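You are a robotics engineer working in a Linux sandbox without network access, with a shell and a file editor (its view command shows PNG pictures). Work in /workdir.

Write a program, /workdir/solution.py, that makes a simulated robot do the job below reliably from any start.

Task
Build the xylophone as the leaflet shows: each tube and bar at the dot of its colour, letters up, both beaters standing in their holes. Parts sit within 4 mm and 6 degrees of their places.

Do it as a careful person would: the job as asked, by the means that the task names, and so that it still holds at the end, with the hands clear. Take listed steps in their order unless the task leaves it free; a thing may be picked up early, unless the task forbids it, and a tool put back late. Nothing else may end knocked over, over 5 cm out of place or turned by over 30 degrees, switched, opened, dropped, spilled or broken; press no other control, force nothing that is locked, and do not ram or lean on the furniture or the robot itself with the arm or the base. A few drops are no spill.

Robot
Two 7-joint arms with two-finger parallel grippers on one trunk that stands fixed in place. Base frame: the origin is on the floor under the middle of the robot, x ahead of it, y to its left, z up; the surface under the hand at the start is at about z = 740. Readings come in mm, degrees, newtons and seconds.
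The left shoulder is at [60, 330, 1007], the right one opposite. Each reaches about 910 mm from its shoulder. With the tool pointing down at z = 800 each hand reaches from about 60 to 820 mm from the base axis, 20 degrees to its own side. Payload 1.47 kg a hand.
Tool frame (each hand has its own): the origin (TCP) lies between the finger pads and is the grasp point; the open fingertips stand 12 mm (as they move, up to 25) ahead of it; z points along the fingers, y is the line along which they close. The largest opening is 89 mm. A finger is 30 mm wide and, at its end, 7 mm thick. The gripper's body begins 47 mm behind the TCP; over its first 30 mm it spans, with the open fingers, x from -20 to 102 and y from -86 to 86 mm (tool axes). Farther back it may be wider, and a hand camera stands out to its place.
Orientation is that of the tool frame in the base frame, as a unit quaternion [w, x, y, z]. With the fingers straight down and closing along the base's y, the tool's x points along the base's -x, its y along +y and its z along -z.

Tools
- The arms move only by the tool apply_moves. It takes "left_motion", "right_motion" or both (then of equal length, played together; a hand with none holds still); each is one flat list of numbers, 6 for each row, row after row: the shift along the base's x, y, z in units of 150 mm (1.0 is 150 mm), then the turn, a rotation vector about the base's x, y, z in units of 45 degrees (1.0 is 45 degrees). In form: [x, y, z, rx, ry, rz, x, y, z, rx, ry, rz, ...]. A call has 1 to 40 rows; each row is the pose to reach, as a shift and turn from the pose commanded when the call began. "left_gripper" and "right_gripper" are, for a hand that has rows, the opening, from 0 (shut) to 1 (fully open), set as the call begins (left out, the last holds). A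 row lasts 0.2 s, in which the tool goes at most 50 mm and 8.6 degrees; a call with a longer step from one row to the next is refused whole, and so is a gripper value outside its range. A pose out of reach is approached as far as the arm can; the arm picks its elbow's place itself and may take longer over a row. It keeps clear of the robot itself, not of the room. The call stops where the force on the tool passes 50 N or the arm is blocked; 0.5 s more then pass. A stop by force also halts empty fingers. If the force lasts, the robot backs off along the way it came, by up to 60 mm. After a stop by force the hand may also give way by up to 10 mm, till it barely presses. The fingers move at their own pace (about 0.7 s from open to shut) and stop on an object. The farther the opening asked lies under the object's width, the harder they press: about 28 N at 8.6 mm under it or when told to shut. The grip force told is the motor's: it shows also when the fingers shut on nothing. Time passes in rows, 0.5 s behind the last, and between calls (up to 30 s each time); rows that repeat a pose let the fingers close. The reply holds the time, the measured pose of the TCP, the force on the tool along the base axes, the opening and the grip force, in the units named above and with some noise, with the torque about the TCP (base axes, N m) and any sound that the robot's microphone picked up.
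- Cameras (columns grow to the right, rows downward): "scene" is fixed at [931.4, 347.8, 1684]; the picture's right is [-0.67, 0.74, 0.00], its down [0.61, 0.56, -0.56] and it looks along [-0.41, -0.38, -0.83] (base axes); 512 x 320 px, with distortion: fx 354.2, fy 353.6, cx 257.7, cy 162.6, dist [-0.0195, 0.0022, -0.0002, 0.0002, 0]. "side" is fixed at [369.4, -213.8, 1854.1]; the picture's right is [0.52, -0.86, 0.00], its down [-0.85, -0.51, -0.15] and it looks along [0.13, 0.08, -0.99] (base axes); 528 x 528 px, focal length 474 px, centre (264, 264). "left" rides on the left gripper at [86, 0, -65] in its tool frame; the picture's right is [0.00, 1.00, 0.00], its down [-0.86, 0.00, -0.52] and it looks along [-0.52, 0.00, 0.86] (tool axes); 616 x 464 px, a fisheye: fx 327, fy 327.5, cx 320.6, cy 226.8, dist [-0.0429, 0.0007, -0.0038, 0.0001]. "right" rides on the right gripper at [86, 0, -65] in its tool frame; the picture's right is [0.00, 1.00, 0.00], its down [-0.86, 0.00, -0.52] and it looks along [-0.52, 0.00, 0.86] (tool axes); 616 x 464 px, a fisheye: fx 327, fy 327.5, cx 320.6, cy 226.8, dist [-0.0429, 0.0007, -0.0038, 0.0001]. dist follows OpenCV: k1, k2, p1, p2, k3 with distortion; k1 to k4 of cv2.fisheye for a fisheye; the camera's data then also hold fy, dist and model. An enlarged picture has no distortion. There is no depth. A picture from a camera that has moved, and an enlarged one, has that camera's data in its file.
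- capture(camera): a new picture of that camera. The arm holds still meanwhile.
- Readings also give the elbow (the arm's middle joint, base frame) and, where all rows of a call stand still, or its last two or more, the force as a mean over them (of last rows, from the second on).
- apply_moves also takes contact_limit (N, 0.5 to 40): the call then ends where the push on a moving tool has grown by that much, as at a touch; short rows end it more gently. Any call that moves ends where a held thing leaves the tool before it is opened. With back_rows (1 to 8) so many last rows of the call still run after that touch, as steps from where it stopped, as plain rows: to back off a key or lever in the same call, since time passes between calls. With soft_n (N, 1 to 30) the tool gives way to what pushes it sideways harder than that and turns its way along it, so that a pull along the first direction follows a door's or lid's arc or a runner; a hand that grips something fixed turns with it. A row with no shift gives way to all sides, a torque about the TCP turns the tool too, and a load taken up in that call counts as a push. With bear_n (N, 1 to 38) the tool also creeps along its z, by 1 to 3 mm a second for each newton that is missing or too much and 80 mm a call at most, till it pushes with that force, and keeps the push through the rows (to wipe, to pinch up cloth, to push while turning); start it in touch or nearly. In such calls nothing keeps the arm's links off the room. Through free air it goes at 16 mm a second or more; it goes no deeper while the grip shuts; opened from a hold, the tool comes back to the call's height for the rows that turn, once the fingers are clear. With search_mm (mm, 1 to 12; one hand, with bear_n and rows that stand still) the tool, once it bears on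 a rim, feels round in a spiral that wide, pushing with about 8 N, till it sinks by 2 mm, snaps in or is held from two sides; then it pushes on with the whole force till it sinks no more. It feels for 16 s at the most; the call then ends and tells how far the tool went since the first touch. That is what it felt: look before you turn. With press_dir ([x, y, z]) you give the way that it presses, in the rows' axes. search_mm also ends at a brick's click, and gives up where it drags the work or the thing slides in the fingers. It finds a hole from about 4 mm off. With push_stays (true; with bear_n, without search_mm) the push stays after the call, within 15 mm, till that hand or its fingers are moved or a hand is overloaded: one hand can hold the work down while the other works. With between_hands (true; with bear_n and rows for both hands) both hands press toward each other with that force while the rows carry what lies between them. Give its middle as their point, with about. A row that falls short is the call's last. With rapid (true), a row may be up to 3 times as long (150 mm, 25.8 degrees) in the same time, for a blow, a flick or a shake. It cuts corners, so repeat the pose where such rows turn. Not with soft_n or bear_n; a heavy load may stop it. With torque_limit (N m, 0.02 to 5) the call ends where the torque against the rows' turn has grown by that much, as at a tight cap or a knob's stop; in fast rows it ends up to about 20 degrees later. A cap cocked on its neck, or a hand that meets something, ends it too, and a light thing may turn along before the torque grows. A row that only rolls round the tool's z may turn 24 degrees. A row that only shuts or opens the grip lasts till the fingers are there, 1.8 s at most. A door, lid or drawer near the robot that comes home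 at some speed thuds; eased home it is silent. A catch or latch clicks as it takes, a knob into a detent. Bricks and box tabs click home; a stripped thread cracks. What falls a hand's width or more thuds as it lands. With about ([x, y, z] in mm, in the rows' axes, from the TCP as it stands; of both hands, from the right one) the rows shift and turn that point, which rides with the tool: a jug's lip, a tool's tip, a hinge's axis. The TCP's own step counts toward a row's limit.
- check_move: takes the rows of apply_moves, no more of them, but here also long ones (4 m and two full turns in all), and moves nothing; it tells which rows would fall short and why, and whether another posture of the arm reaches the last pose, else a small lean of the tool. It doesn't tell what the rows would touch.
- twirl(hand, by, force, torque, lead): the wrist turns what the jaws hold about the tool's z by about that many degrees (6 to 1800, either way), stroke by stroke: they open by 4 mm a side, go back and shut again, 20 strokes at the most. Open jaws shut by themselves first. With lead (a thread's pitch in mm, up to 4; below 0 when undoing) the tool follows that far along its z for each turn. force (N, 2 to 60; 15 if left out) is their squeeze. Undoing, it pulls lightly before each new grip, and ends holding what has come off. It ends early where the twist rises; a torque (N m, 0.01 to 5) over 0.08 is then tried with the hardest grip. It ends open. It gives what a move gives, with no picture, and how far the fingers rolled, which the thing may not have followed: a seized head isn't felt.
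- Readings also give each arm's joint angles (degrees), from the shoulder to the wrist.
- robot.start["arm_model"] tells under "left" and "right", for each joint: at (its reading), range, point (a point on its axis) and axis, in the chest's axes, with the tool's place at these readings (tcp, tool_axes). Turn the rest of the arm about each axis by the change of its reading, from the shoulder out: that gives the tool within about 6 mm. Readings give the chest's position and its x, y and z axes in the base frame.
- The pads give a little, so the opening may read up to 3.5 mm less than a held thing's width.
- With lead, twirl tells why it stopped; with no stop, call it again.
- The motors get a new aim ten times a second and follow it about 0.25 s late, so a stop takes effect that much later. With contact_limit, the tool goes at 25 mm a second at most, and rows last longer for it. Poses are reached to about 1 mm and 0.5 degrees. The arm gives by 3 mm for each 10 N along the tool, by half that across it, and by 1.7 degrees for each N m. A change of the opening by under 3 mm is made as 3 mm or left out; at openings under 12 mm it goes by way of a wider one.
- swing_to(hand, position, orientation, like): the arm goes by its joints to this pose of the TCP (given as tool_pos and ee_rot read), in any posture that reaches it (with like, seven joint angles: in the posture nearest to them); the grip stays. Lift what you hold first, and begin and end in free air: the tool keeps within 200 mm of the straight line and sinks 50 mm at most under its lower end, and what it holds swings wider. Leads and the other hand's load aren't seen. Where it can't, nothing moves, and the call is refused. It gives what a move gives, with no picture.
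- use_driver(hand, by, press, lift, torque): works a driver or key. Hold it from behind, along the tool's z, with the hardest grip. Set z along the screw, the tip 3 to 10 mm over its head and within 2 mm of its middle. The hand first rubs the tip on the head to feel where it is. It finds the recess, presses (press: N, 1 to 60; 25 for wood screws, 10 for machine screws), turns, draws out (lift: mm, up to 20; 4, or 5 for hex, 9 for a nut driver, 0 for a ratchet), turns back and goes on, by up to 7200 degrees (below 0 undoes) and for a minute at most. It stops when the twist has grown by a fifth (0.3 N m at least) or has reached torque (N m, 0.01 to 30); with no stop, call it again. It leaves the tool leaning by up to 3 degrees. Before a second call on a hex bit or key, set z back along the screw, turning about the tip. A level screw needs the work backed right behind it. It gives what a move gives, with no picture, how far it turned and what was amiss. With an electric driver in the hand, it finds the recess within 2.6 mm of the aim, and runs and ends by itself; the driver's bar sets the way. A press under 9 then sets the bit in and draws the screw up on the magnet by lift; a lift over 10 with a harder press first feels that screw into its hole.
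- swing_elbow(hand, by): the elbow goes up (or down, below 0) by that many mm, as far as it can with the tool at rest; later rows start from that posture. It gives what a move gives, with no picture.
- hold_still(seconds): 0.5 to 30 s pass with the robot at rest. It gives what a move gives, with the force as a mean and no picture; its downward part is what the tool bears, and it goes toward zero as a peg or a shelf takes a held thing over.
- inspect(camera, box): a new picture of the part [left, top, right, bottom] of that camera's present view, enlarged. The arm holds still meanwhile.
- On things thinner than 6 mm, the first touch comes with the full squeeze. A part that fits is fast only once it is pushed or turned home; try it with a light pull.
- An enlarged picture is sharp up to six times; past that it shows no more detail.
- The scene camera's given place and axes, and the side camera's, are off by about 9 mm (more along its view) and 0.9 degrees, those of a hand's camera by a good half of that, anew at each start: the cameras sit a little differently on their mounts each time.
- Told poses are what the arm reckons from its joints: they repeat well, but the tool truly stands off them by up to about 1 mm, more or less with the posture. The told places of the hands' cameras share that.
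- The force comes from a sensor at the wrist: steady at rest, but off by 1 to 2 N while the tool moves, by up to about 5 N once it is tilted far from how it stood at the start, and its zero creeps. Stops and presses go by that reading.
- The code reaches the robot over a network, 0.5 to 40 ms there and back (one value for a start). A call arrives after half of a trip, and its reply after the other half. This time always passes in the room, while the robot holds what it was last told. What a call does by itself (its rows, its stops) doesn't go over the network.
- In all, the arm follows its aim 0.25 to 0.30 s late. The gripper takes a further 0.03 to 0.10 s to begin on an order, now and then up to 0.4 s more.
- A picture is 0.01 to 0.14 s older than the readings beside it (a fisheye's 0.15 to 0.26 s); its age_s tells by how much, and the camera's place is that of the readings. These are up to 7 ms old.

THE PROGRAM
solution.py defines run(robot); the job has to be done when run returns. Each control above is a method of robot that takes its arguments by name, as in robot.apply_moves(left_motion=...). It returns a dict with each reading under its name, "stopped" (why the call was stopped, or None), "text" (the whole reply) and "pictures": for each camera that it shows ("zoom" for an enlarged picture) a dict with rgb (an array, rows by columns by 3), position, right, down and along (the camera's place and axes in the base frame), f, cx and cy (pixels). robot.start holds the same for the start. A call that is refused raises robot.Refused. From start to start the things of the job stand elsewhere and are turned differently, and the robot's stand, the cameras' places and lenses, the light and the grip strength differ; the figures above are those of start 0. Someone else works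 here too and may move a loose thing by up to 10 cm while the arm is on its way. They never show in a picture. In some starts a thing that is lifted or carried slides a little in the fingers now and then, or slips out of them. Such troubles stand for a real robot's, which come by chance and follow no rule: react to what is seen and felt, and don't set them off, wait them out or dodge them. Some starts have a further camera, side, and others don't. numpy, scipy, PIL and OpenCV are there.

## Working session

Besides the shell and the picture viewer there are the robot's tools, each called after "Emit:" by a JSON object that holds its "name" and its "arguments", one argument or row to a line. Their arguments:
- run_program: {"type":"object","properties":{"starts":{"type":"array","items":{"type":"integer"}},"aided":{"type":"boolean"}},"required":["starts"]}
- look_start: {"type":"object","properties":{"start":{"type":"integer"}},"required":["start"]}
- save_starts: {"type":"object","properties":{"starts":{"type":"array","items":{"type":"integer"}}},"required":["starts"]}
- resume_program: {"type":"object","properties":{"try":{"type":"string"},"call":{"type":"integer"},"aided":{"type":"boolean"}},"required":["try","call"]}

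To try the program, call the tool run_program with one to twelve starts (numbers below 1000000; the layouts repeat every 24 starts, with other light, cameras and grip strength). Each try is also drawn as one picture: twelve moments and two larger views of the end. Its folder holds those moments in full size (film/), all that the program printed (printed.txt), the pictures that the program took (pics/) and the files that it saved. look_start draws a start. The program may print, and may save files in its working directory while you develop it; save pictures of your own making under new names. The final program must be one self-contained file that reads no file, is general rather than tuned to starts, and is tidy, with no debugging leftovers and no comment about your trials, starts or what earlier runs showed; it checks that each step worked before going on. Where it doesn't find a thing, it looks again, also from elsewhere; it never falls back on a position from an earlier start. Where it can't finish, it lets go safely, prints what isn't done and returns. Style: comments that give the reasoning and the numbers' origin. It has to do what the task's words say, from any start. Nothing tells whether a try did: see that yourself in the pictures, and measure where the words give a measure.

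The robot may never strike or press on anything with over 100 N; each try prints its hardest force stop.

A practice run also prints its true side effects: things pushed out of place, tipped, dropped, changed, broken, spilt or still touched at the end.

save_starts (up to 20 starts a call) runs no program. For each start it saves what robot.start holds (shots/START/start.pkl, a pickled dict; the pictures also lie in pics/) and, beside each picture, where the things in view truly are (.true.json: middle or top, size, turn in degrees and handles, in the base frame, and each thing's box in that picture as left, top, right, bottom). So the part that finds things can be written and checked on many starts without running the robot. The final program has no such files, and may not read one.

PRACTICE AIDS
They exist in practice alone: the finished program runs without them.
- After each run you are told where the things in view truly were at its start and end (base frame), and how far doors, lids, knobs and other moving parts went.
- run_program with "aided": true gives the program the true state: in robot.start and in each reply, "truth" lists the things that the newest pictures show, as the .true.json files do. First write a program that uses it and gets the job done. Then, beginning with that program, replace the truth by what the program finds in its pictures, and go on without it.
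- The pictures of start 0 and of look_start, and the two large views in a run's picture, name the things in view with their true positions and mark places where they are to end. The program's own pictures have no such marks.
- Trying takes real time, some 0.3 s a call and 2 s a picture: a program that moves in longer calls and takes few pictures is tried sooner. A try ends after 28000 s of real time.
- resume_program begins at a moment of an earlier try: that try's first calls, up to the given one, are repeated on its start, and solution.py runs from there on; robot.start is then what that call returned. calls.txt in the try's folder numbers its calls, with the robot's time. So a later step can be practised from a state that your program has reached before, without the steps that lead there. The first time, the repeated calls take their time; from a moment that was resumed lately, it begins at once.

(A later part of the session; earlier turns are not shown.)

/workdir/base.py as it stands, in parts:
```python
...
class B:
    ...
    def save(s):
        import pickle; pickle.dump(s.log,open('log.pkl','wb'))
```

Emit:
{"name": "run_program", "arguments": {
  "starts": [156,157,158,159,160,161,162,163,164,165,166,167]
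}}

```text
start 156: the program ran to its end; ended at 730 s after 399 calls; force stops 0; side effects: none; picture: runs/033_start156/film.png
truly, at the start (base frame, mm): xylophone frame middle [646.0, -81.0, 810.0], turned -169.0 degrees; red resonator middle [614.0, 326.0, 788.0], turned 72.0 degrees; red bar middle [649.0, -315.0, 760.0], turned -178.0 degrees; orange resonator middle [545.0, 245.0, 783.0], turned -90.0 degrees; orange bar middle [823.0, -310.0, 760.0], turned -178.0 degrees; yellow resonator middle [685.0, 245.0, 779.0], turned -90.0 degrees; yellow bar middle [533.0, -318.0, 760.0], turned -178.0 degrees; green resonator middle [496.0, 254.0, 769.0], turned -74.0 degrees; green bar middle [707.0, -313.0, 760.0], turned -178.0 degrees; blue resonator middle [684.0, 324.0, 771.0], turned -113.0 degrees; blue bar middle [591.0, -317.0, 760.0], turned -178.0 degrees; purple resonator middle [537.0, 132.0, 761.0], turned -77.0 degrees; purple bar middle [765.0, -311.0, 760.0], turned -178.0 degrees; xylophone beater middle [757.0, 327.0, 838.0], turned -90.0 degrees; xylophone beater middle [755.0, 245.0, 838.0], turned -90.0 degrees; recorder middle joint middle [517.0, 555.0, 760.0], turned -90.0 degrees
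truly, at the end (base frame, mm): xylophone frame middle [646.0, -81.0, 810.0], turned -169.0 degrees; red resonator middle [781.0, -54.0, 809.0], turned -4.0 degrees; red bar middle [782.0, -54.0, 865.0], turned -169.0 degrees; orange resonator middle [737.0, -63.0, 814.0], turned -79.0 degrees; orange bar middle [736.0, -62.0, 865.0], turned -169.0 degrees; yellow resonator middle [692.0, -72.0, 818.0], turned -19.0 degrees; yellow bar middle [692.0, -71.0, 865.0], turned -169.0 degrees; green resonator middle [646.0, -81.0, 823.0], turned -109.0 degrees; green bar middle [645.0, -81.0, 865.0], turned -169.0 degrees; blue resonator middle [601.0, -89.0, 826.0], turned -160.0 degrees; blue bar middle [601.0, -90.0, 865.0], turned -168.0 degrees; purple resonator middle [555.0, -99.0, 830.0], turned -140.0 degrees; purple bar middle [556.0, -98.0, 865.0], turned -169.0 degrees; xylophone beater middle [510.0, -145.0, 883.0], turned -109.0 degrees; xylophone beater middle [496.0, -74.0, 883.0], turned -94.0 degrees; recorder middle joint middle [517.0, 555.0, 760.0], turned -90.0 degrees
blue bar: the right arm was stopped: stopped in row 5 (right hand): the held thing left the tool
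The xylophone is built.

start 157: the program ran to its end; ended at 654 s after 381 calls; force stops 0; side effects: none; picture: runs/033_start157/film.png
truly, at the start (base frame, mm): xylophone frame middle [679.0, 25.0, 810.0], turned -180.0 degrees; red resonator middle [696.0, 326.0, 788.0], turned -87.0 degrees; red bar middle [646.0, -289.0, 760.0], turned -177.0 degrees; orange resonator middle [559.0, 240.0, 783.0], turned -87.0 degrees; orange bar middle [820.0, -281.0, 760.0], turned -177.0 degrees; yellow resonator middle [734.0, 194.0, 774.0], turned 83.0 degrees; yellow bar middle [530.0, -295.0, 760.0], turned -177.0 degrees; green resonator middle [626.0, 323.0, 774.0], turned -87.0 degrees; green bar middle [708.0, -257.0, 760.0], turned 9.0 degrees; blue resonator middle [609.0, 376.0, 766.0], turned 103.0 degrees; blue bar middle [588.0, -292.0, 760.0], turned -177.0 degrees; purple resonator middle [551.0, 154.0, 761.0], turned 6.0 degrees; purple bar middle [762.0, -284.0, 760.0], turned -177.0 degrees; xylophone beater middle [767.0, 331.0, 838.0], turned -87.0 degrees; xylophone beater middle [769.0, 250.0, 838.0], turned -87.0 degrees; tube board middle [657.0, 284.0, 762.0], turned -87.0 degrees
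truly, at the end (base frame, mm): xylophone frame middle [679.0, 25.0, 810.0], turned -180.0 degrees; red resonator middle [818.0, 25.0, 809.0], turned -162.0 degrees; red bar middle [817.0, 26.0, 865.0], turned 0.0 degrees; orange resonator middle [771.0, 25.0, 814.0], turned -76.0 degrees; orange bar middle [771.0, 25.0, 865.0], turned -179.0 degrees; yellow resonator middle [725.0, 25.0, 818.0], turned 66.0 degrees; yellow bar middle [726.0, 25.0, 865.0], turned -180.0 degrees; green resonator middle [679.0, 26.0, 823.0], turned -132.0 degrees; green bar middle [679.0, 24.0, 865.0], turned 0.0 degrees; blue resonator middle [632.0, 25.0, 826.0], turned 61.0 degrees; blue bar middle [633.0, 25.0, 865.0], turned -179.0 degrees; purple resonator middle [586.0, 25.0, 830.0], turned 3.0 degrees; purple bar middle [587.0, 25.0, 865.0], turned -180.0 degrees; xylophone beater middle [532.0, -12.0, 882.0], turned -102.0 degrees; xylophone beater middle [533.0, 59.0, 883.0], turned -87.0 degrees; recorder middle joint middle [517.0, 555.0, 760.0], turned -90.0 degrees
The xylophone is built.

start 158: the program ran to its end; ended at 760 s after 413 calls; force stops 0; side effects: none; picture: runs/033_start158/film.png
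truly, at the start (base frame, mm): xylophone frame middle [660.0, 38.0, 810.0], turned -7.0 degrees; red resonator middle [734.0, 480.0, 783.0], turned 96.0 degrees; red bar middle [631.0, -230.0, 760.0], turned 180.0 degrees; orange resonator middle [684.0, 344.0, 783.0], turned -165.0 degrees; orange bar middle [815.0, -157.0, 756.0], turned -174.0 degrees; yellow resonator middle [691.0, 222.0, 774.0], turned -75.0 degrees; yellow bar middle [515.0, -230.0, 760.0], turned 180.0 degrees; green resonator middle [615.0, 425.0, 774.0], turned -90.0 degrees; green bar middle [689.0, -230.0, 760.0], turned 180.0 degrees; blue resonator middle [495.0, 453.0, 766.0], turned 130.0 degrees; blue bar middle [573.0, -230.0, 760.0], turned 180.0 degrees; purple resonator middle [564.0, 230.0, 761.0], turned -21.0 degrees; purple bar middle [747.0, -230.0, 760.0], turned 180.0 degrees; xylophone beater middle [757.0, 427.0, 838.0], turned -90.0 degrees; xylophone beater middle [755.0, 345.0, 837.0], turned -90.0 degrees; recorder middle joint middle [517.0, 655.0, 760.0], turned -90.0 degrees
truly, at the end (base frame, mm): xylophone frame middle [660.0, 38.0, 810.0], turned -7.0 degrees; red resonator middle [523.0, 54.0, 809.0], turned 46.0 degrees; red bar middle [523.0, 54.0, 865.0], turned 173.0 degrees; orange resonator middle [567.0, 49.0, 814.0], turned -82.0 degrees; orange bar middle [568.0, 49.0, 865.0], turned 173.0 degrees; yellow resonator middle [614.0, 43.0, 818.0], turned -96.0 degrees; yellow bar middle [614.0, 43.0, 865.0], turned 174.0 degrees; green resonator middle [660.0, 38.0, 823.0], turned -97.0 degrees; green bar middle [660.0, 38.0, 865.0], turned 172.0 degrees; blue resonator middle [705.0, 33.0, 826.0], turned -179.0 degrees; blue bar middle [705.0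, 32.0, 865.0], turned 172.0 degrees; purple resonator middle [751.0, 28.0, 830.0], turned -127.0 degrees; purple bar middle [750.0, 27.0, 865.0], turned 173.0 degrees; xylophone beater middle [802.0, -14.0, 882.0], turned -76.0 degrees; xylophone beater middle [807.0, 57.0, 883.0], turned -82.0 degrees; recorder foot joint middle [579.0, 580.0, 762.0], turned -90.0 degrees
beater 2: its tip has missed the frame
The xylophone is built.

start 159: the program ran to its end; ended at 979 s after 475 calls; force stops 0; side effects: none; picture: runs/033_start159/film.png
truly, at the start (base frame, mm): xylophone frame middle [639.0, -58.0, 810.0], turned 155.0 degrees; red resonator middle [713.0, 332.0, 783.0], turned -58.0 degrees; red bar middle [641.0, -309.0, 757.0], turned 0.0 degrees; orange resonator middle [545.0, 195.0, 783.0], turned -90.0 degrees; orange bar middle [816.0, -381.0, 760.0], turned 178.0 degrees; yellow resonator middle [586.0, 139.0, 774.0], turned -129.0 degrees; yellow bar middle [526.0, -372.0, 760.0], turned 178.0 degrees; green resonator middle [615.0, 275.0, 774.0], turned -90.0 degrees; green bar middle [700.0, -378.0, 760.0], turned 178.0 degrees; blue resonator middle [525.0, 331.0, 766.0], turned -115.0 degrees; blue bar middle [584.0, -374.0, 760.0], turned 178.0 degrees; purple resonator middle [615.0, 195.0, 766.0], turned -90.0 degrees; purple bar middle [758.0, -379.0, 760.0], turned 178.0 degrees; xylophone beater middle [757.0, 276.0, 838.0], turned -90.0 degrees; xylophone beater middle [755.0, 194.0, 838.0], turned -90.0 degrees; recorder middle joint middle [517.0, 505.0, 760.0], turned -90.0 degrees
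truly, at the end (base frame, mm): xylophone frame middle [639.0, -58.0, 810.0], turned 155.0 degrees; red resonator middle [764.0, -118.0, 809.0], turned 141.0 degrees; red bar middle [764.0, -117.0, 865.0], turned -25.0 degrees; orange resonator middle [722.0, -98.0, 814.0], turned -114.0 degrees; orange bar middle [722.0, -97.0, 865.0], turned 155.0 degrees; yellow resonator middle [681.0, -77.0, 818.0], turned 179.0 degrees; yellow bar middle [681.0, -78.0, 865.0], turned 155.0 degrees; green resonator middle [640.0, -58.0, 823.0], turned -130.0 degrees; green bar middle [640.0, -58.0, 865.0], turned 155.0 degrees; blue resonator middle [598.0, -39.0, 826.0], turned -145.0 degrees; blue bar middle [598.0, -38.0, 865.0], turned 154.0 degrees; purple resonator middle [556.0, -18.0, 830.0], turned -114.0 degrees; purple bar middle [556.0, -18.0, 865.0], turned 154.0 degrees; xylophone beater middle [492.0, -26.0, 882.0], turned -115.0 degrees; xylophone beater middle [523.0, 36.0, 883.0], turned -100.0 degrees; recorder middle joint middle [517.0, 505.0, 760.0], turned -90.0 degrees
red tube: the left arm was stopped: stopped in row 5 (left hand): the held thing left the tool
The xylophone is built.

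start 160: the program ran to its end; ended at 686 s after 384 calls; force stops 0; side effects: none; picture: runs/033_start160/film.png
truly, at the start (base frame, mm): xylophone frame middle [548.0, 5.0, 810.0], turned -166.0 degrees; red resonator middle [563.0, 410.0, 783.0], turned 28.0 degrees; red bar middle [529.0, -256.0, 760.0], turned -175.0 degrees; orange resonator middle [456.0, 172.0, 778.0], turned -21.0 degrees; orange bar middle [702.0, -242.0, 760.0], turned -175.0 degrees; yellow resonator middle [571.0, 183.0, 774.0], turned -163.0 degrees; yellow bar middle [413.0, -266.0, 760.0], turned -175.0 degrees; green resonator middle [483.0, 359.0, 774.0], turned -95.0 degrees; green bar middle [587.0, -252.0, 760.0], turned -175.0 degrees; blue resonator middle [413.0, 366.0, 771.0], turned -95.0 degrees; blue bar middle [471.0, -261.0, 760.0], turned -175.0 degrees; purple resonator middle [476.0, 280.0, 766.0], turned -95.0 degrees; purple bar middle [645.0, -247.0, 760.0], turned -175.0 degrees; xylophone beater middle [624.0, 349.0, 838.0], turned -95.0 degrees; xylophone beater middle [615.0, 267.0, 838.0], turned -95.0 degrees; bar board middle [558.0, -254.0, 746.0], turned -85.0 degrees
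truly, at the end (base frame, mm): xylophone frame middle [548.0, 5.0, 810.0], turned -166.0 degrees; red resonator middle [683.0, 39.0, 809.0], turned -3.0 degrees; red bar middle [682.0, 38.0, 865.0], turned -166.0 degrees; orange resonator middle [638.0, 28.0, 814.0], turned -40.0 degrees; orange bar middle [637.0, 27.0, 865.0], turned -165.0 degrees; yellow resonator middle [592.0, 17.0, 818.0], turned -179.0 degrees; yellow bar middle [593.0, 16.0, 865.0], turned -166.0 degrees; green resonator middle [548.0, 5.0, 823.0], turned -128.0 degrees; green bar middle [548.0, 5.0, 865.0], turned -166.0 degrees; blue resonator middle [503.0, -5.0, 826.0], turned -144.0 degrees; blue bar middle [504.0, -6.0, 865.0], turned -166.0 degrees; purple resonator middle [459.0, -17.0, 830.0], turned -68.0 degrees; purple bar middle [459.0, -16.0, 865.0], turned -166.0 degrees; xylophone beater middle [399.0, 2.0, 883.0], turned -111.0 degrees; xylophone beater middle [415.0, -67.0, 883.0], turned -127.0 degrees; recorder foot joint middle [480.0, 530.0, 762.0], turned -90.0 degrees
The xylophone is built.

start 161: the program ran to its end; ended at 652 s after 376 calls; force stops 0; side effects: none; picture: runs/033_start161/film.png
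truly, at the start (base frame, mm): xylophone frame middle [556.0, -1.0, 810.0], turned 173.0 degrees; red resonator middle [585.0, 325.0, 788.0], turned -90.0 degrees; red bar middle [526.0, -270.0, 760.0], turned 168.0 degrees; orange resonator middle [465.0, 156.0, 778.0], turned -130.0 degrees; orange bar middle [715.0, -242.0, 757.0], turned -4.0 degrees; yellow resonator middle [558.0, 187.0, 774.0], turned -146.0 degrees; yellow bar middle [412.0, -246.0, 760.0], turned 168.0 degrees; green resonator middle [515.0, 325.0, 774.0], turned -90.0 degrees; green bar middle [583.0, -242.0, 759.0], turned 171.0 degrees; blue resonator middle [445.0, 325.0, 771.0], turned -90.0 degrees; blue bar middle [469.0, -258.0, 760.0], turned 168.0 degrees; purple resonator middle [515.0, 245.0, 766.0], turned -90.0 degrees; purple bar middle [639.0, -293.0, 760.0], turned 168.0 degrees; xylophone beater middle [655.0, 324.0, 838.0], turned -90.0 degrees; xylophone beater middle [655.0, 245.0, 837.0], turned -90.0 degrees; bar board middle [554.0, -276.0, 746.0], turned -102.0 degrees
truly, at the end (base frame, mm): xylophone frame middle [556.0, -1.0, 810.0], turned 173.0 degrees; red resonator middle [693.0, -18.0, 809.0], turned -118.0 degrees; red bar middle [693.0, -18.0, 865.0], turned 173.0 degrees; orange resonator middle [647.0, -13.0, 814.0], turned -139.0 degrees; orange bar middle [647.0, -12.0, 865.0], turned -7.0 degrees; yellow resonator middle [602.0, -6.0, 818.0], turned -156.0 degrees; yellow bar middle [601.0, -5.0, 865.0], turned 173.0 degrees; green resonator middle [556.0, -1.0, 823.0], turned -97.0 degrees; green bar middle [557.0, -1.0, 865.0], turned 173.0 degrees; blue resonator middle [511.0, 5.0, 826.0], turned -142.0 degrees; blue bar middle [511.0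, 5.0, 865.0], turned 174.0 degrees; purple resonator middle [465.0, 11.0, 830.0], turned -82.0 degrees; purple bar middle [464.0, 11.0, 865.0], turned 173.0 degrees; xylophone beater middle [415.0, 51.0, 883.0], turned -97.0 degrees; xylophone beater middle [407.0, -18.0, 883.0], turned -112.0 degrees; recorder foot joint middle [480.0, 480.0, 762.0], turned -90.0 degrees
The xylophone is built.

start 162: the program ran to its end; ended at 668 s after 371 calls; force stops 0; side effects: none; picture: runs/033_start162/film.png
truly, at the start (base frame, mm): xylophone frame middle [614.0, 30.0, 810.0], turned -86.0 degrees; red resonator middle [566.0, 430.0, 783.0], turned -29.0 degrees; red bar middle [599.0, -279.0, 760.0], turned 180.0 degrees; orange resonator middle [488.0, 184.0, 778.0], turned 64.0 degrees; orange bar middle [773.0, -177.0, 754.0], turned -175.0 degrees; yellow resonator middle [635.0, 295.0, 779.0], turned -90.0 degrees; yellow bar middle [483.0, -279.0, 760.0], turned 180.0 degrees; green resonator middle [565.0, 375.0, 774.0], turned -90.0 degrees; green bar middle [657.0, -279.0, 760.0], turned 180.0 degrees; blue resonator middle [495.0, 375.0, 771.0], turned -90.0 degrees; blue bar middle [541.0, -279.0, 760.0], turned 180.0 degrees; purple resonator middle [565.0, 295.0, 766.0], turned -90.0 degrees; purple bar middle [715.0, -279.0, 760.0], turned 180.0 degrees; xylophone beater middle [705.0, 374.0, 838.0], turned -90.0 degrees; xylophone beater middle [705.0, 295.0, 837.0], turned -90.0 degrees; bar board middle [628.0, -279.0, 746.0], turned -90.0 degrees
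truly, at the end (base frame, mm): xylophone frame middle [614.0, 30.0, 810.0], turned -86.0 degrees; red resonator middle [604.0, 168.0, 809.0], turned -56.0 degrees; red bar middle [604.0, 168.0, 865.0], turned 94.0 degrees; orange resonator middle [607.0, 123.0, 814.0], turned 66.0 degrees; orange bar middle [608.0, 123.0, 865.0], turned 94.0 degrees; yellow resonator middle [610.0, 77.0, 818.0], turned -121.0 degrees; yellow bar middle [611.0, 76.0, 865.0], turned 94.0 degrees; green resonator middle [614.0, 30.0, 823.0], turned -116.0 degrees; green bar middle [614.0, 30.0, 865.0], turned 94.0 degrees; blue resonator middle [616.0, -16.0, 826.0], turned 109.0 degrees; blue bar middle [617.0, -15.0, 865.0], turned 94.0 degrees; purple resonator middle [620.0, -62.0, 830.0], turned 6.0 degrees; purple bar middle [621.0, -62.0, 865.0], turned 94.0 degrees; xylophone beater middle [661.0, -116.0, 883.0], turned -101.0 degrees; xylophone beater middle [591.0, -121.0, 883.0], turned -101.0 degrees; recorder foot joint middle [530.0, 530.0, 762.0], turned -90.0 degrees
The xylophone is built.

start 163: the program ran to its end; ended at 672 s after 382 calls; force stops 0; side effects: none; picture: runs/033_start163/film.png
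truly, at the start (base frame, mm): xylophone frame middle [666.0, -5.0, 810.0], turned -13.0 degrees; red resonator middle [660.0, 299.0, 788.0], turned -79.0 degrees; red bar middle [632.0, -322.0, 760.0], turned -177.0 degrees; orange resonator middle [538.0, 194.0, 783.0], turned -79.0 degrees; orange bar middle [805.0, -313.0, 760.0], turned -177.0 degrees; yellow resonator middle [675.0, 221.0, 779.0], turned -79.0 degrees; yellow bar middle [516.0, -329.0, 760.0], turned -177.0 degrees; green resonator middle [744.0, 400.0, 769.0], turned -87.0 degrees; green bar middle [678.0, -213.0, 754.0], turned 180.0 degrees; blue resonator middle [522.0, 273.0, 771.0], turned -79.0 degrees; blue bar middle [574.0, -326.0, 760.0], turned -177.0 degrees; purple resonator middle [606.0, 207.0, 766.0], turned -79.0 degrees; purple bar middle [739.0, -269.0, 759.0], turned -2.0 degrees; xylophone beater middle [728.0, 313.0, 837.0], turned -79.0 degrees; xylophone beater middle [744.0, 234.0, 837.0], turned -79.0 degrees; recorder middle joint middle [517.0, 555.0, 760.0], turned -90.0 degrees
truly, at the end (base frame, mm): xylophone frame middle [666.0, -5.0, 810.0], turned -13.0 degrees; red resonator middle [531.0, 26.0, 809.0], turned -93.0 degrees; red bar middle [532.0, 25.0, 865.0], turned 167.0 degrees; orange resonator middle [576.0, 16.0, 814.0], turned -107.0 degrees; orange bar middle [577.0, 16.0, 865.0], turned -13.0 degrees; yellow resonator middle [621.0, 5.0, 818.0], turned -74.0 degrees; yellow bar middle [620.0, 5.0, 865.0], turned 167.0 degrees; green resonator middle [666.0, -5.0, 823.0], turned -88.0 degrees; green bar middle [666.0, -6.0, 865.0], turned 166.0 degrees; blue resonator middle [710.0, -15.0, 826.0], turned -17.0 degrees; blue bar middle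 [710.0, -16.0, 865.0], turned 166.0 degrees; purple resonator middle [756.0, -26.0, 830.0], turned 162.0 degrees; purple bar middle [755.0, -26.0, 865.0], turned -13.0 degrees; xylophone beater middle [819.0, -5.0, 883.0], turned -92.0 degrees; xylophone beater middle [800.0, -70.0, 883.0], turned -92.0 degrees; recorder middle joint middle [517.0, 555.0, 760.0], turned -90.0 degrees
The xylophone is built.

start 164: the program ran to its end; ended at 689 s after 378 calls; force stops 0; side effects: none; picture: runs/033_start164/film.png
truly, at the start (base frame, mm): xylophone frame middle [580.0, -123.0, 810.0], turned 81.0 degrees; red resonator middle [605.0, 279.0, 783.0], turned -24.0 degrees; red bar middle [631.0, -430.0, 760.0], turned 180.0 degrees; orange resonator middle [544.0, 146.0, 783.0], turned -91.0 degrees; orange bar middle [805.0, -430.0, 760.0], turned 180.0 degrees; yellow resonator middle [684.0, 143.0, 779.0], turned -91.0 degrees; yellow bar middle [515.0, -430.0, 760.0], turned 180.0 degrees; green resonator middle [616.0, 224.0, 774.0], turned -91.0 degrees; green bar middle [689.0, -430.0, 760.0], turned 180.0 degrees; blue resonator middle [546.0, 226.0, 771.0], turned -91.0 degrees; blue bar middle [573.0, -430.0, 760.0], turned 180.0 degrees; purple resonator middle [749.0, 46.0, 761.0], turned -44.0 degrees; purple bar middle [747.0, -430.0, 760.0], turned 180.0 degrees; xylophone beater middle [757.0, 223.0, 838.0], turned -91.0 degrees; xylophone beater middle [754.0, 142.0, 838.0], turned -91.0 degrees; recorder middle joint middle [517.0, 455.0, 760.0], turned -90.0 degrees
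truly, at the end (base frame, mm): xylophone frame middle [580.0, -123.0, 810.0], turned 81.0 degrees; red resonator middle [560.0, -260.0, 809.0], turned -79.0 degrees; red bar middle [559.0, -259.0, 865.0], turned -99.0 degrees; orange resonator middle [566.0, -214.0, 814.0], turned 142.0 degrees; orange bar middle [567.0, -214.0, 865.0], turned 82.0 degrees; yellow resonator middle [574.0, -169.0, 818.0], turned -99.0 degrees; yellow bar middle [574.0, -168.0, 865.0], turned -98.0 degrees; green resonator middle [580.0, -124.0, 823.0], turned -97.0 degrees; green bar middle [580.0, -124.0, 865.0], turned -99.0 degrees; blue resonator middle [587.0, -78.0, 826.0], turned -113.0 degrees; blue bar middle [587.0, -78.0, 865.0], turned -100.0 degrees; purple resonator middle [594.0, -32.0, 830.0], turned -37.0 degrees; purple bar middle [594.0, -33.0, 865.0], turned -99.0 degrees; xylophone beater middle [638.0, 15.0, 883.0], turned -99.0 degrees; xylophone beater middle [569.0, 26.0, 883.0], turned -100.0 degrees; recorder middle joint middle [517.0, 455.0, 760.0], turned -90.0 degrees
The xylophone is built.

start 165: the program ran to its end; ended at 857 s after 424 calls; force stops 0; side effects: none; picture: runs/033_start165/film.png
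truly, at the start (base frame, mm): xylophone frame middle [571.0, -19.0, 810.0], turned 75.0 degrees; red resonator middle [722.0, 380.0, 783.0], turned -41.0 degrees; red bar middle [581.0, -330.0, 760.0], turned 180.0 degrees; orange resonator middle [495.0, 245.0, 783.0], turned -90.0 degrees; orange bar middle [755.0, -330.0, 760.0], turned 180.0 degrees; yellow resonator middle [635.0, 245.0, 779.0], turned -90.0 degrees; yellow bar middle [465.0, -330.0, 760.0], turned 180.0 degrees; green resonator middle [565.0, 325.0, 774.0], turned -90.0 degrees; green bar middle [639.0, -330.0, 760.0], turned 180.0 degrees; blue resonator middle [495.0, 325.0, 771.0], turned -90.0 degrees; blue bar middle [523.0, -330.0, 760.0], turned 180.0 degrees; purple resonator middle [718.0, 188.0, 761.0], turned -5.0 degrees; purple bar middle [697.0, -330.0, 760.0], turned 180.0 degrees; xylophone beater middle [707.0, 327.0, 838.0], turned -90.0 degrees; xylophone beater middle [705.0, 244.0, 838.0], turned -90.0 degrees; bar board middle [610.0, -330.0, 746.0], turned -90.0 degrees
truly, at the end (base frame, mm): xylophone frame middle [571.0, -19.0, 810.0], turned 75.0 degrees; red resonator middle [536.0, -153.0, 809.0], turned -71.0 degrees; red bar middle [535.0, -152.0, 865.0], turned 75.0 degrees; orange resonator middle [548.0, -108.0, 814.0], turned -104.0 degrees; orange bar middle [548.0, -108.0, 865.0], turned -105.0 degrees; yellow resonator middle [559.0, -64.0, 818.0], turned -105.0 degrees; yellow bar middle [559.0, -63.0, 865.0], turned -105.0 degrees; green resonator middle [571.0, -19.0, 823.0], turned -104.0 degrees; green bar middle [570.0, -19.0, 865.0], turned -105.0 degrees; blue resonator middle [582.0, 25.0, 826.0], turned -119.0 degrees; blue bar middle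 [582.0, 26.0, 865.0], turned -105.0 degrees; purple resonator middle [594.0, 70.0, 830.0], turned 99.0 degrees; purple bar middle [594.0, 70.0, 865.0], turned -105.0 degrees; xylophone beater middle [641.0, 113.0, 883.0], turned -90.0 degrees; xylophone beater middle [574.0, 131.0, 882.0], turned -75.0 degrees; recorder foot joint middle [530.0, 480.0, 762.0], turned -90.0 degrees
The xylophone is built.

start 166: the program ran to its end; ended at 697 s after 392 calls; force stops 0; side effects: none; picture: runs/033_start166/film.png
truly, at the start (base frame, mm): xylophone frame middle [539.0, -102.0, 810.0], turned -87.0 degrees; red resonator middle [715.0, 275.0, 783.0], turned 180.0 degrees; red bar middle [578.0, -409.0, 760.0], turned 176.0 degrees; orange resonator middle [516.0, 129.0, 783.0], turned -87.0 degrees; orange bar middle [751.0, -422.0, 760.0], turned 176.0 degrees; yellow resonator middle [686.0, 22.0, 774.0], turned -147.0 degrees; yellow bar middle [462.0, -401.0, 760.0], turned 176.0 degrees; green resonator middle [581.0, 213.0, 774.0], turned -87.0 degrees; green bar middle [628.0, -370.0, 759.0], turned -6.0 degrees; blue resonator middle [517.0, 266.0, 766.0], turned -107.0 degrees; blue bar middle [520.0, -405.0, 760.0], turned 176.0 degrees; purple resonator middle [586.0, 133.0, 766.0], turned -87.0 degrees; purple bar middle [693.0, -418.0, 760.0], turned 176.0 degrees; xylophone beater middle [722.0, 223.0, 838.0], turned -87.0 degrees; xylophone beater middle [725.0, 141.0, 838.0], turned -87.0 degrees; bar board middle [607.0, -412.0, 746.0], turned -94.0 degrees
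truly, at the end (base frame, mm): xylophone frame middle [539.0, -102.0, 810.0], turned -87.0 degrees; red resonator middle [531.0, 36.0, 809.0], turned 153.0 degrees; red bar middle [531.0, 36.0, 865.0], turned 94.0 degrees; orange resonator middle [534.0, -11.0, 814.0], turned -84.0 degrees; orange bar middle [535.0, -9.0, 865.0], turned -86.0 degrees; yellow resonator middle [537.0, -56.0, 818.0], turned -146.0 degrees; yellow bar middle [537.0, -56.0, 865.0], turned 94.0 degrees; green resonator middle [538.0, -102.0, 823.0], turned -101.0 degrees; green bar middle [540.0, -101.0, 865.0], turned -86.0 degrees; blue resonator middle [542.0, -148.0, 826.0], turned -120.0 degrees; blue bar middle [542.0, -149.0, 865.0], turned 94.0 degrees; purple resonator middle [545.0, -193.0, 830.0], turned 22.0 degrees; purple bar middle [546.0, -193.0, 865.0], turned 93.0 degrees; xylophone beater middle [516.0, -253.0, 883.0], turned -98.0 degrees; xylophone beater middle [583.0, -246.0, 882.0], turned -143.0 degrees; recorder middle joint middle [467.0, 455.0, 760.0], turned -90.0 degrees
beater 2: it isn't seen in its place
The xylophone is built.

start 167: the program crashed; ended at 405 s after 216 calls; force stops 0; side effects: bar red is still touched; picture: runs/033_start167/film.png
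truly, at the start (base frame, mm): xylophone frame middle [670.0, -29.0, 810.0], turned -180.0 degrees; red resonator middle [685.0, 275.0, 788.0], turned -90.0 degrees; red bar middle [638.0, -357.0, 760.0], turned 176.0 degrees; orange resonator middle [599.0, 117.0, 778.0], turned -122.0 degrees; orange bar middle [829.0, -303.0, 757.0], turned 5.0 degrees; yellow resonator middle [535.0, 91.0, 774.0], turned -158.0 degrees; yellow bar middle [523.0, -350.0, 760.0], turned 176.0 degrees; green resonator middle [515.0, 329.0, 769.0], turned -49.0 degrees; green bar middle [696.0, -361.0, 760.0], turned 176.0 degrees; blue resonator middle [639.0, 331.0, 766.0], turned -79.0 degrees; blue bar middle [581.0, -354.0, 760.0], turned 176.0 degrees; purple resonator middle [732.0, 98.0, 761.0], turned -30.0 degrees; purple bar middle [754.0, -364.0, 760.0], turned 176.0 degrees; xylophone beater middle [755.0, 275.0, 838.0], turned -90.0 degrees; xylophone beater middle [755.0, 195.0, 837.0], turned -90.0 degrees; tube board middle [645.0, 235.0, 762.0], turned -90.0 degrees
truly, at the end (base frame, mm): xylophone frame middle [670.0, -29.0, 810.0], turned -180.0 degrees; red resonator middle [808.0, -28.0, 809.0], turned -133.0 degrees; red bar middle [699.0, -185.0, 871.0], turned -179.0 degrees; orange resonator middle [763.0, -28.0, 814.0], turned -153.0 degrees; orange bar middle [831.0, -305.0, 757.0], turned 1.0 degrees; yellow resonator middle [716.0, -29.0, 818.0], turned -144.0 degrees; yellow bar middle [523.0, -350.0, 760.0], turned 176.0 degrees; green resonator middle [670.0, -28.0, 823.0], turned -49.0 degrees; green bar middle [696.0, -361.0, 760.0], turned 176.0 degrees; blue resonator middle [624.0, -30.0, 826.0], turned -88.0 degrees; blue bar middle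 [581.0, -354.0, 760.0], turned 176.0 degrees; purple resonator middle [579.0, -29.0, 830.0], turned -58.0 degrees; purple bar middle [754.0, -364.0, 760.0], turned 176.0 degrees; xylophone beater middle [755.0, 275.0, 837.0], turned -90.0 degrees; xylophone beater middle [755.0, 195.0, 837.0], turned -90.0 degrees; bar board middle [667.0, -359.0, 746.0], turned -94.0 degrees
red bar: the right arm was stopped: stopped in row 19 (right hand): the held thing left the tool
Traceback (most recent call last):
  File "solution.py", line 2155, in run
    step()
    ~~~~^^
  File "solution.py", line 2145, in build
    self.install(part)
    ~~~~~~~~~~~~^^^^^^
  File "solution.py", line 2117, in install
    self.set_down(part, plan.stands)
    ~~~~~~~~~~~~~^^^^^^^^^^^^^^^^^^^
  File "solution.py", line 2064, in set_down
    self.hover(part, self.choose_put(part, stands), Z * 45)
    ~~~~~~~~~~^^^^^^^^^^^^^^^^^^^^^^^^^^^^^^^^^^^^^^^^^^^^^
  File "solution.py", line 1997, in hover
    self.measure_grip(view, part)
    ~~~~~~~~~~~~~~~~~^^^^^^^^^^^^
  File "solution.py", line 1943, in measure_grip
    fit = self.refit(view, shape, part.play, Z * 17, slides)
  File "solution.py", line 1920, in refit
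    slid = fit(nudge(pose(pivot), slide) @ pose(-pivot) @ self.grip.T)
  File "solution.py", line 1908, in fit
    return Fit(view, shape, tool @ guess, slack, 3, axes=tool[:3, :3])
  File "solution.py", line 336, in __init__
    local = shape.edges(apply(inv(self.T), view.eye))
  File "solution.py", line 824, in edges
    return np.vstack(edges)
           ~~~~~~~~~^^^^^^^
ValueError: need at least one array to concatenate
```

```bash
cd /workdir; grep -n "^class Fit" -B2 -A95 src/b_view.py; sed -n 200,270p src/h_job.py
```

```text
173-
174-
175:class Fit:
176-    """A shape's pose, refined on the edges of one picture.
177-
178-    slack holds how far the guess may be off (three shifts and three turns, along the given
179-    axes); reach is how far, in mm, the edges are looked for at first. support is the share of
180-    the visible edges that were found where the fitted shape puts them.
181-    """
182-
183-    def __init__(self, view, shape, guess, slack, reach=4.0, screens=(), axes=np.eye(3)):
184-        self.view, self.T, self.support, self.count = view, guess, 0.0, 0
185-        prior = np.kron(np.eye(2), axes.T) / np.asarray(slack, float)[:, None]
186-        scale = view.focal[0] / norm(guess[:3, 3] - view.eye)
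187-        widths = np.geomspace(max(3.0, reach * scale), 2.5, 5).round()      # ever more narrowly
188-        for width in np.repeat(widths, [2, 1, 2, 1, 2]):
189-            local = shape.edges(apply(inv(self.T), view.eye))
190-            local = local[view.sees(apply(self.T, local[:, :3]), screens)]
191-            if len(local) < 12:
192-                return
193-            self.points = local[:, :3]
194-            self.found, self.across, self.clear = match_edges(
195-                view, placed_edges(self.T, local), shape.paint, width)
196-            for _ in range(3):
197-                self.improve(guess, prior, width / 4)
198-        self.count = len(local)
199-        self.support = float((self.clear * (np.abs(self.misfit(self.T)) < 1.2)).mean())
200-
201-    def misfit(self, T):
202-        return ((self.view.project(apply(T, self.points)) - self.found) * self.across).sum(1)
203-
204-    def improve(self, guess, prior, outlier):
205-        """One Gauss-Newton step. Neighbouring samples err alike, hence a whole pixel as error."""
206-        error = self.misfit(self.T)
207-        slope = np.stack([self.misfit(nudge(self.T, d)) - error for d in np.eye(6) * 0.01], 1) * 100
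208-        weight = np.sqrt(self.clear) / (1 + (error / outlier) ** 2)
209-        A = np.vstack([slope * weight[:, None], prior])
210-        b = np.r_[error * weight, prior @ gap(guess, self.T)]
211-        self.T = nudge(self.T, -np.linalg.lstsq(A, b, rcond=None)[0])
212-
213-
214-def scan(view, layers, centre, radius, yaws, cell, count, screens=()):
215-    """Slides and turns a template over the picture, as seen from above.
216-
217-    A layer is (map's name, points, weight); the points' x and y count from the thing's origin
218-    and their z is the height in the room. Points out of sight score a fixed 0.3, so a thing
219-    that is partly hidden can still win. Returns the best places as (score, x, y, yaw).
220-    """
221-    n = int(radius / cell)
222-    pad = int(max(norm(points[:, :2], axis=1).max() for _, points, _ in layers) / cell) + 2
223-    ticks = np.arange(-n - pad, n + pad + 1) * cell
224-    plans, taps = {}, []
225-    for name, points, weight in layers:
226-        for point in points:
227-            key = (name, 3 * round(point[2] / 3))
228-            if key not in plans:
229-                plane = grid(ticks + centre[0], ticks + centre[1], [key[1]])
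230-                uv = view.project(plane).reshape(len(ticks), -1, 2)
231-                seen = view.sees(plane, screens).reshape(len(ticks), -1)
232-                plan = np.where(seen, view.sample(name, uv), 0.3).astype(np.float32)
233-                plans[key] = cv2.GaussianBlur(plan, (0, 0), 0.6)
234-            taps.append((plans[key], point, np.float32(weight / len(points))))
235-    spots = np.array([point for _, point, _ in taps])
236-    size = 2 * n + 1
237-    scores = np.zeros((len(yaws), size, size), np.float32)
238-    for score, yaw in zip(scores, yaws):
239-        cells = (apply(turn(Z, yaw), spots)[:, :2] / cell).round().astype(int) + pad
240-        for (plan, _, weight), (i, j) in zip(taps, cells):
241-            score += weight * plan[i:i + size, j:j + size]
242-    best = []
243-    for _ in range(count):
244-        k, i, j = np.unravel_index(scores.argmax(), scores.shape)
245-        best.append((float(scores[k, i, j]), centre[0] + (i - n) * cell, centre[1] + (j - n) * cell,
246-                     float(yaws[k])))
247-        near = int(15 / cell)
248-        alike = np.abs(wrap(np.asarray(yaws) - yaws[k])) < 25
249-        scores[alike, max(0, i - near):i + near + 1, max(0, j - near):j + near + 1] = -9
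250-    return best
251-
            raise Setback("it slipped out of the fingers")

    def refit(self, view, shape, play, pivot, slides):
        """The shape's fit where the held part was or, if that is poor, where it may have slid to.

        The slides are shifts, and turns about the pivot, in the tool's axes.
        """
        tool = self.arm.tool

        def fit(guess, slack=play):
            return Fit(view, shape, tool @ guess, slack, 3, axes=tool[:3, :3])

        # Without clear signs, as with a tube's floor in the shade, it is taken not to have turned.
        best, unturned = fit(self.grip.T), fit(self.grip.T, [*play[:3], 0.25, 0.25, 0.25])
        if unturned.support > best.support - 0.02:
            best = unturned
        # A clear fit before is not given up lightly; a miss tells that it isn't held as thought.
        lead = 0.15 if self.trust > 0.9 else 0.08
        good, lead = (0.9, 0.04) if self.misses else (SURE, lead)
        if best.support < good:
            other = best
            for slide in sorted(slides, key=norm):
                slid = fit(nudge(pose(pivot), slide) @ pose(-pivot) @ self.grip.T)
                other = max(other, slid, key=lambda f: f.support)
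                if other.support > 0.93:
                    break
            if other.support > max(best.support + lead, LIKELY):
                best = other
        return best if best.support > 0.55 else None

    def slants(self, angles):
        """Slides that lean the held part's axis toward one pad or the other."""
        return np.outer(angles, np.r_[0, 0, 0, unit(np.cross(Y, self.grip.T[:3, 2]))])

    def measure_grip(self, view, part):
        """Where the part is in the fingers now. It can slide and turn between the pads, and
        friction may hold it a little aslant, as it lay."""
        if part in self.beaters:        # only the ball is fitted here, and it shows no turn
            shifts = np.arange(-12, 13, 4)
            shape, slides = part.ball, grid(shifts, [0], shifts, [0], [0], [0])
        else:
            shape, slides = part, [
                *grid(np.arange(-12, 13, 6), [0], [-5, 0, 5, 10], [0], np.arange(-30, 31, 5), [0]),
                *grid([-6, 0, 6], [0], [0, 6], [0], np.arange(-90, 91, 5), [0]),
                *self.slants(np.arange(-12, 13, 3))]
        fit = self.refit(view, shape, part.play, Z * 17, slides)
        if fit is None:
            raise Setback("it isn't seen well in the fingers")
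        # A small change that is seen less clearly comes from edges behind the part.
        held = inv(self.arm.tool) @ fit.T
        if fit.support > self.trust - 0.03 or norm(gap(self.grip.T, held)) > 2.5:
            self.grip, self.trust = self.grip._replace(T=held), fit.support

    def measure_tip(self, view, beater):
        """A beater's tip and its socket are a mere 9 pixels wide, so the picture is enlarged."""
        close = self.arm.enlarge(view, apply(self.held, beater.leads[0]))
        # It may have stood a little aslant when it was taken, and swung between the pads since.
        slants = self.slants(np.arange(-6, 7))
        swings = np.outer(np.arange(-24, 24.1, 1.5), np.r_[0, 0, 0, Y])
        for shape, swing, slides in ((beater.shaft, 0.05, slants),
                                     (beater.tip, 2, [*swings, *slants])):
            play = [0.01, 0.01, 0.01, 1, swing, 1]
            fit = self.refit(close, shape, play, self.grip.T[:3, 3], slides)
            if fit and fit.count > 24:      # a stub behind the ball would fit anywhere
                self.grip = self.grip._replace(T=inv(self.arm.tool) @ fit.T)
        socket = self.frame.T @ pose(Frame.SOCKETS[beater.slot])
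        shaft = cylinder(self.held, 2, -beater.length, 0)
        fit = Fit(close, self.frame.socket, socket, [4, 4, 0.01, 1, 1, 1], 6, [shaft])
        if fit.support > 0.65:
            self.set_frame(pose(gap(socket, fit.T)[:3]) @ self.frame.T)
```

```bash
cd /workdir; tail -32 runs/033_start167/calls.txt | tr '\n' '|'; ls runs/033_start167/pics/*.png | tail -6; python3 - <<'E'
from PIL import Image
import glob
fs=sorted(glob.glob('/workdir/runs/033_start167/pics/*.png'))[-4:]
im=Image.new('RGB',(1232,928))
for i,k in enumerate(fs): im.paste(Image.open(k).convert('RGB').resize((616,464)),((i%2)*616,(i//2)*464))
im.save('/tmp/v167.png')
E
```

```text
185 336.0 s apply_moves|186 338.7 s swing_to|187 340.7 s apply_moves|188 340.7 s capture|189 347.2 s apply_moves|190 347.2 s capture|191 353.9 s apply_moves|192 355.1 s apply_moves|193 356.4 s apply_moves|194 358.0 s apply_moves|195 362.3 s apply_moves|196 363.9 s apply_moves|197 365.3 s apply_moves|198 368.3 s swing_to|199 369.5 s apply_moves|200 369.5 s capture|201 371.9 s swing_to|202 373.1 s apply_moves|203 373.1 s capture|204 374.9 s apply_moves|205 379.2 s swing_to|206 381.0 s apply_moves|207 381.0 s capture|208 385.0 s apply_moves|209 387.4 s apply_moves|210 387.4 s capture|211 393.2 s apply_moves|212 395.4 s apply_moves|213 396.9 s apply_moves|214 402.1 s apply_moves|215 404.6 s apply_moves|216 404.7 s capture|runs/033_start167/pics/223_right.png
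runs/033_start167/pics/234_right.png
runs/033_start167/pics/238_right.png
runs/033_start167/pics/242_right.png
runs/033_start167/pics/245_right.png
runs/033_start167/pics/252_right.png
```

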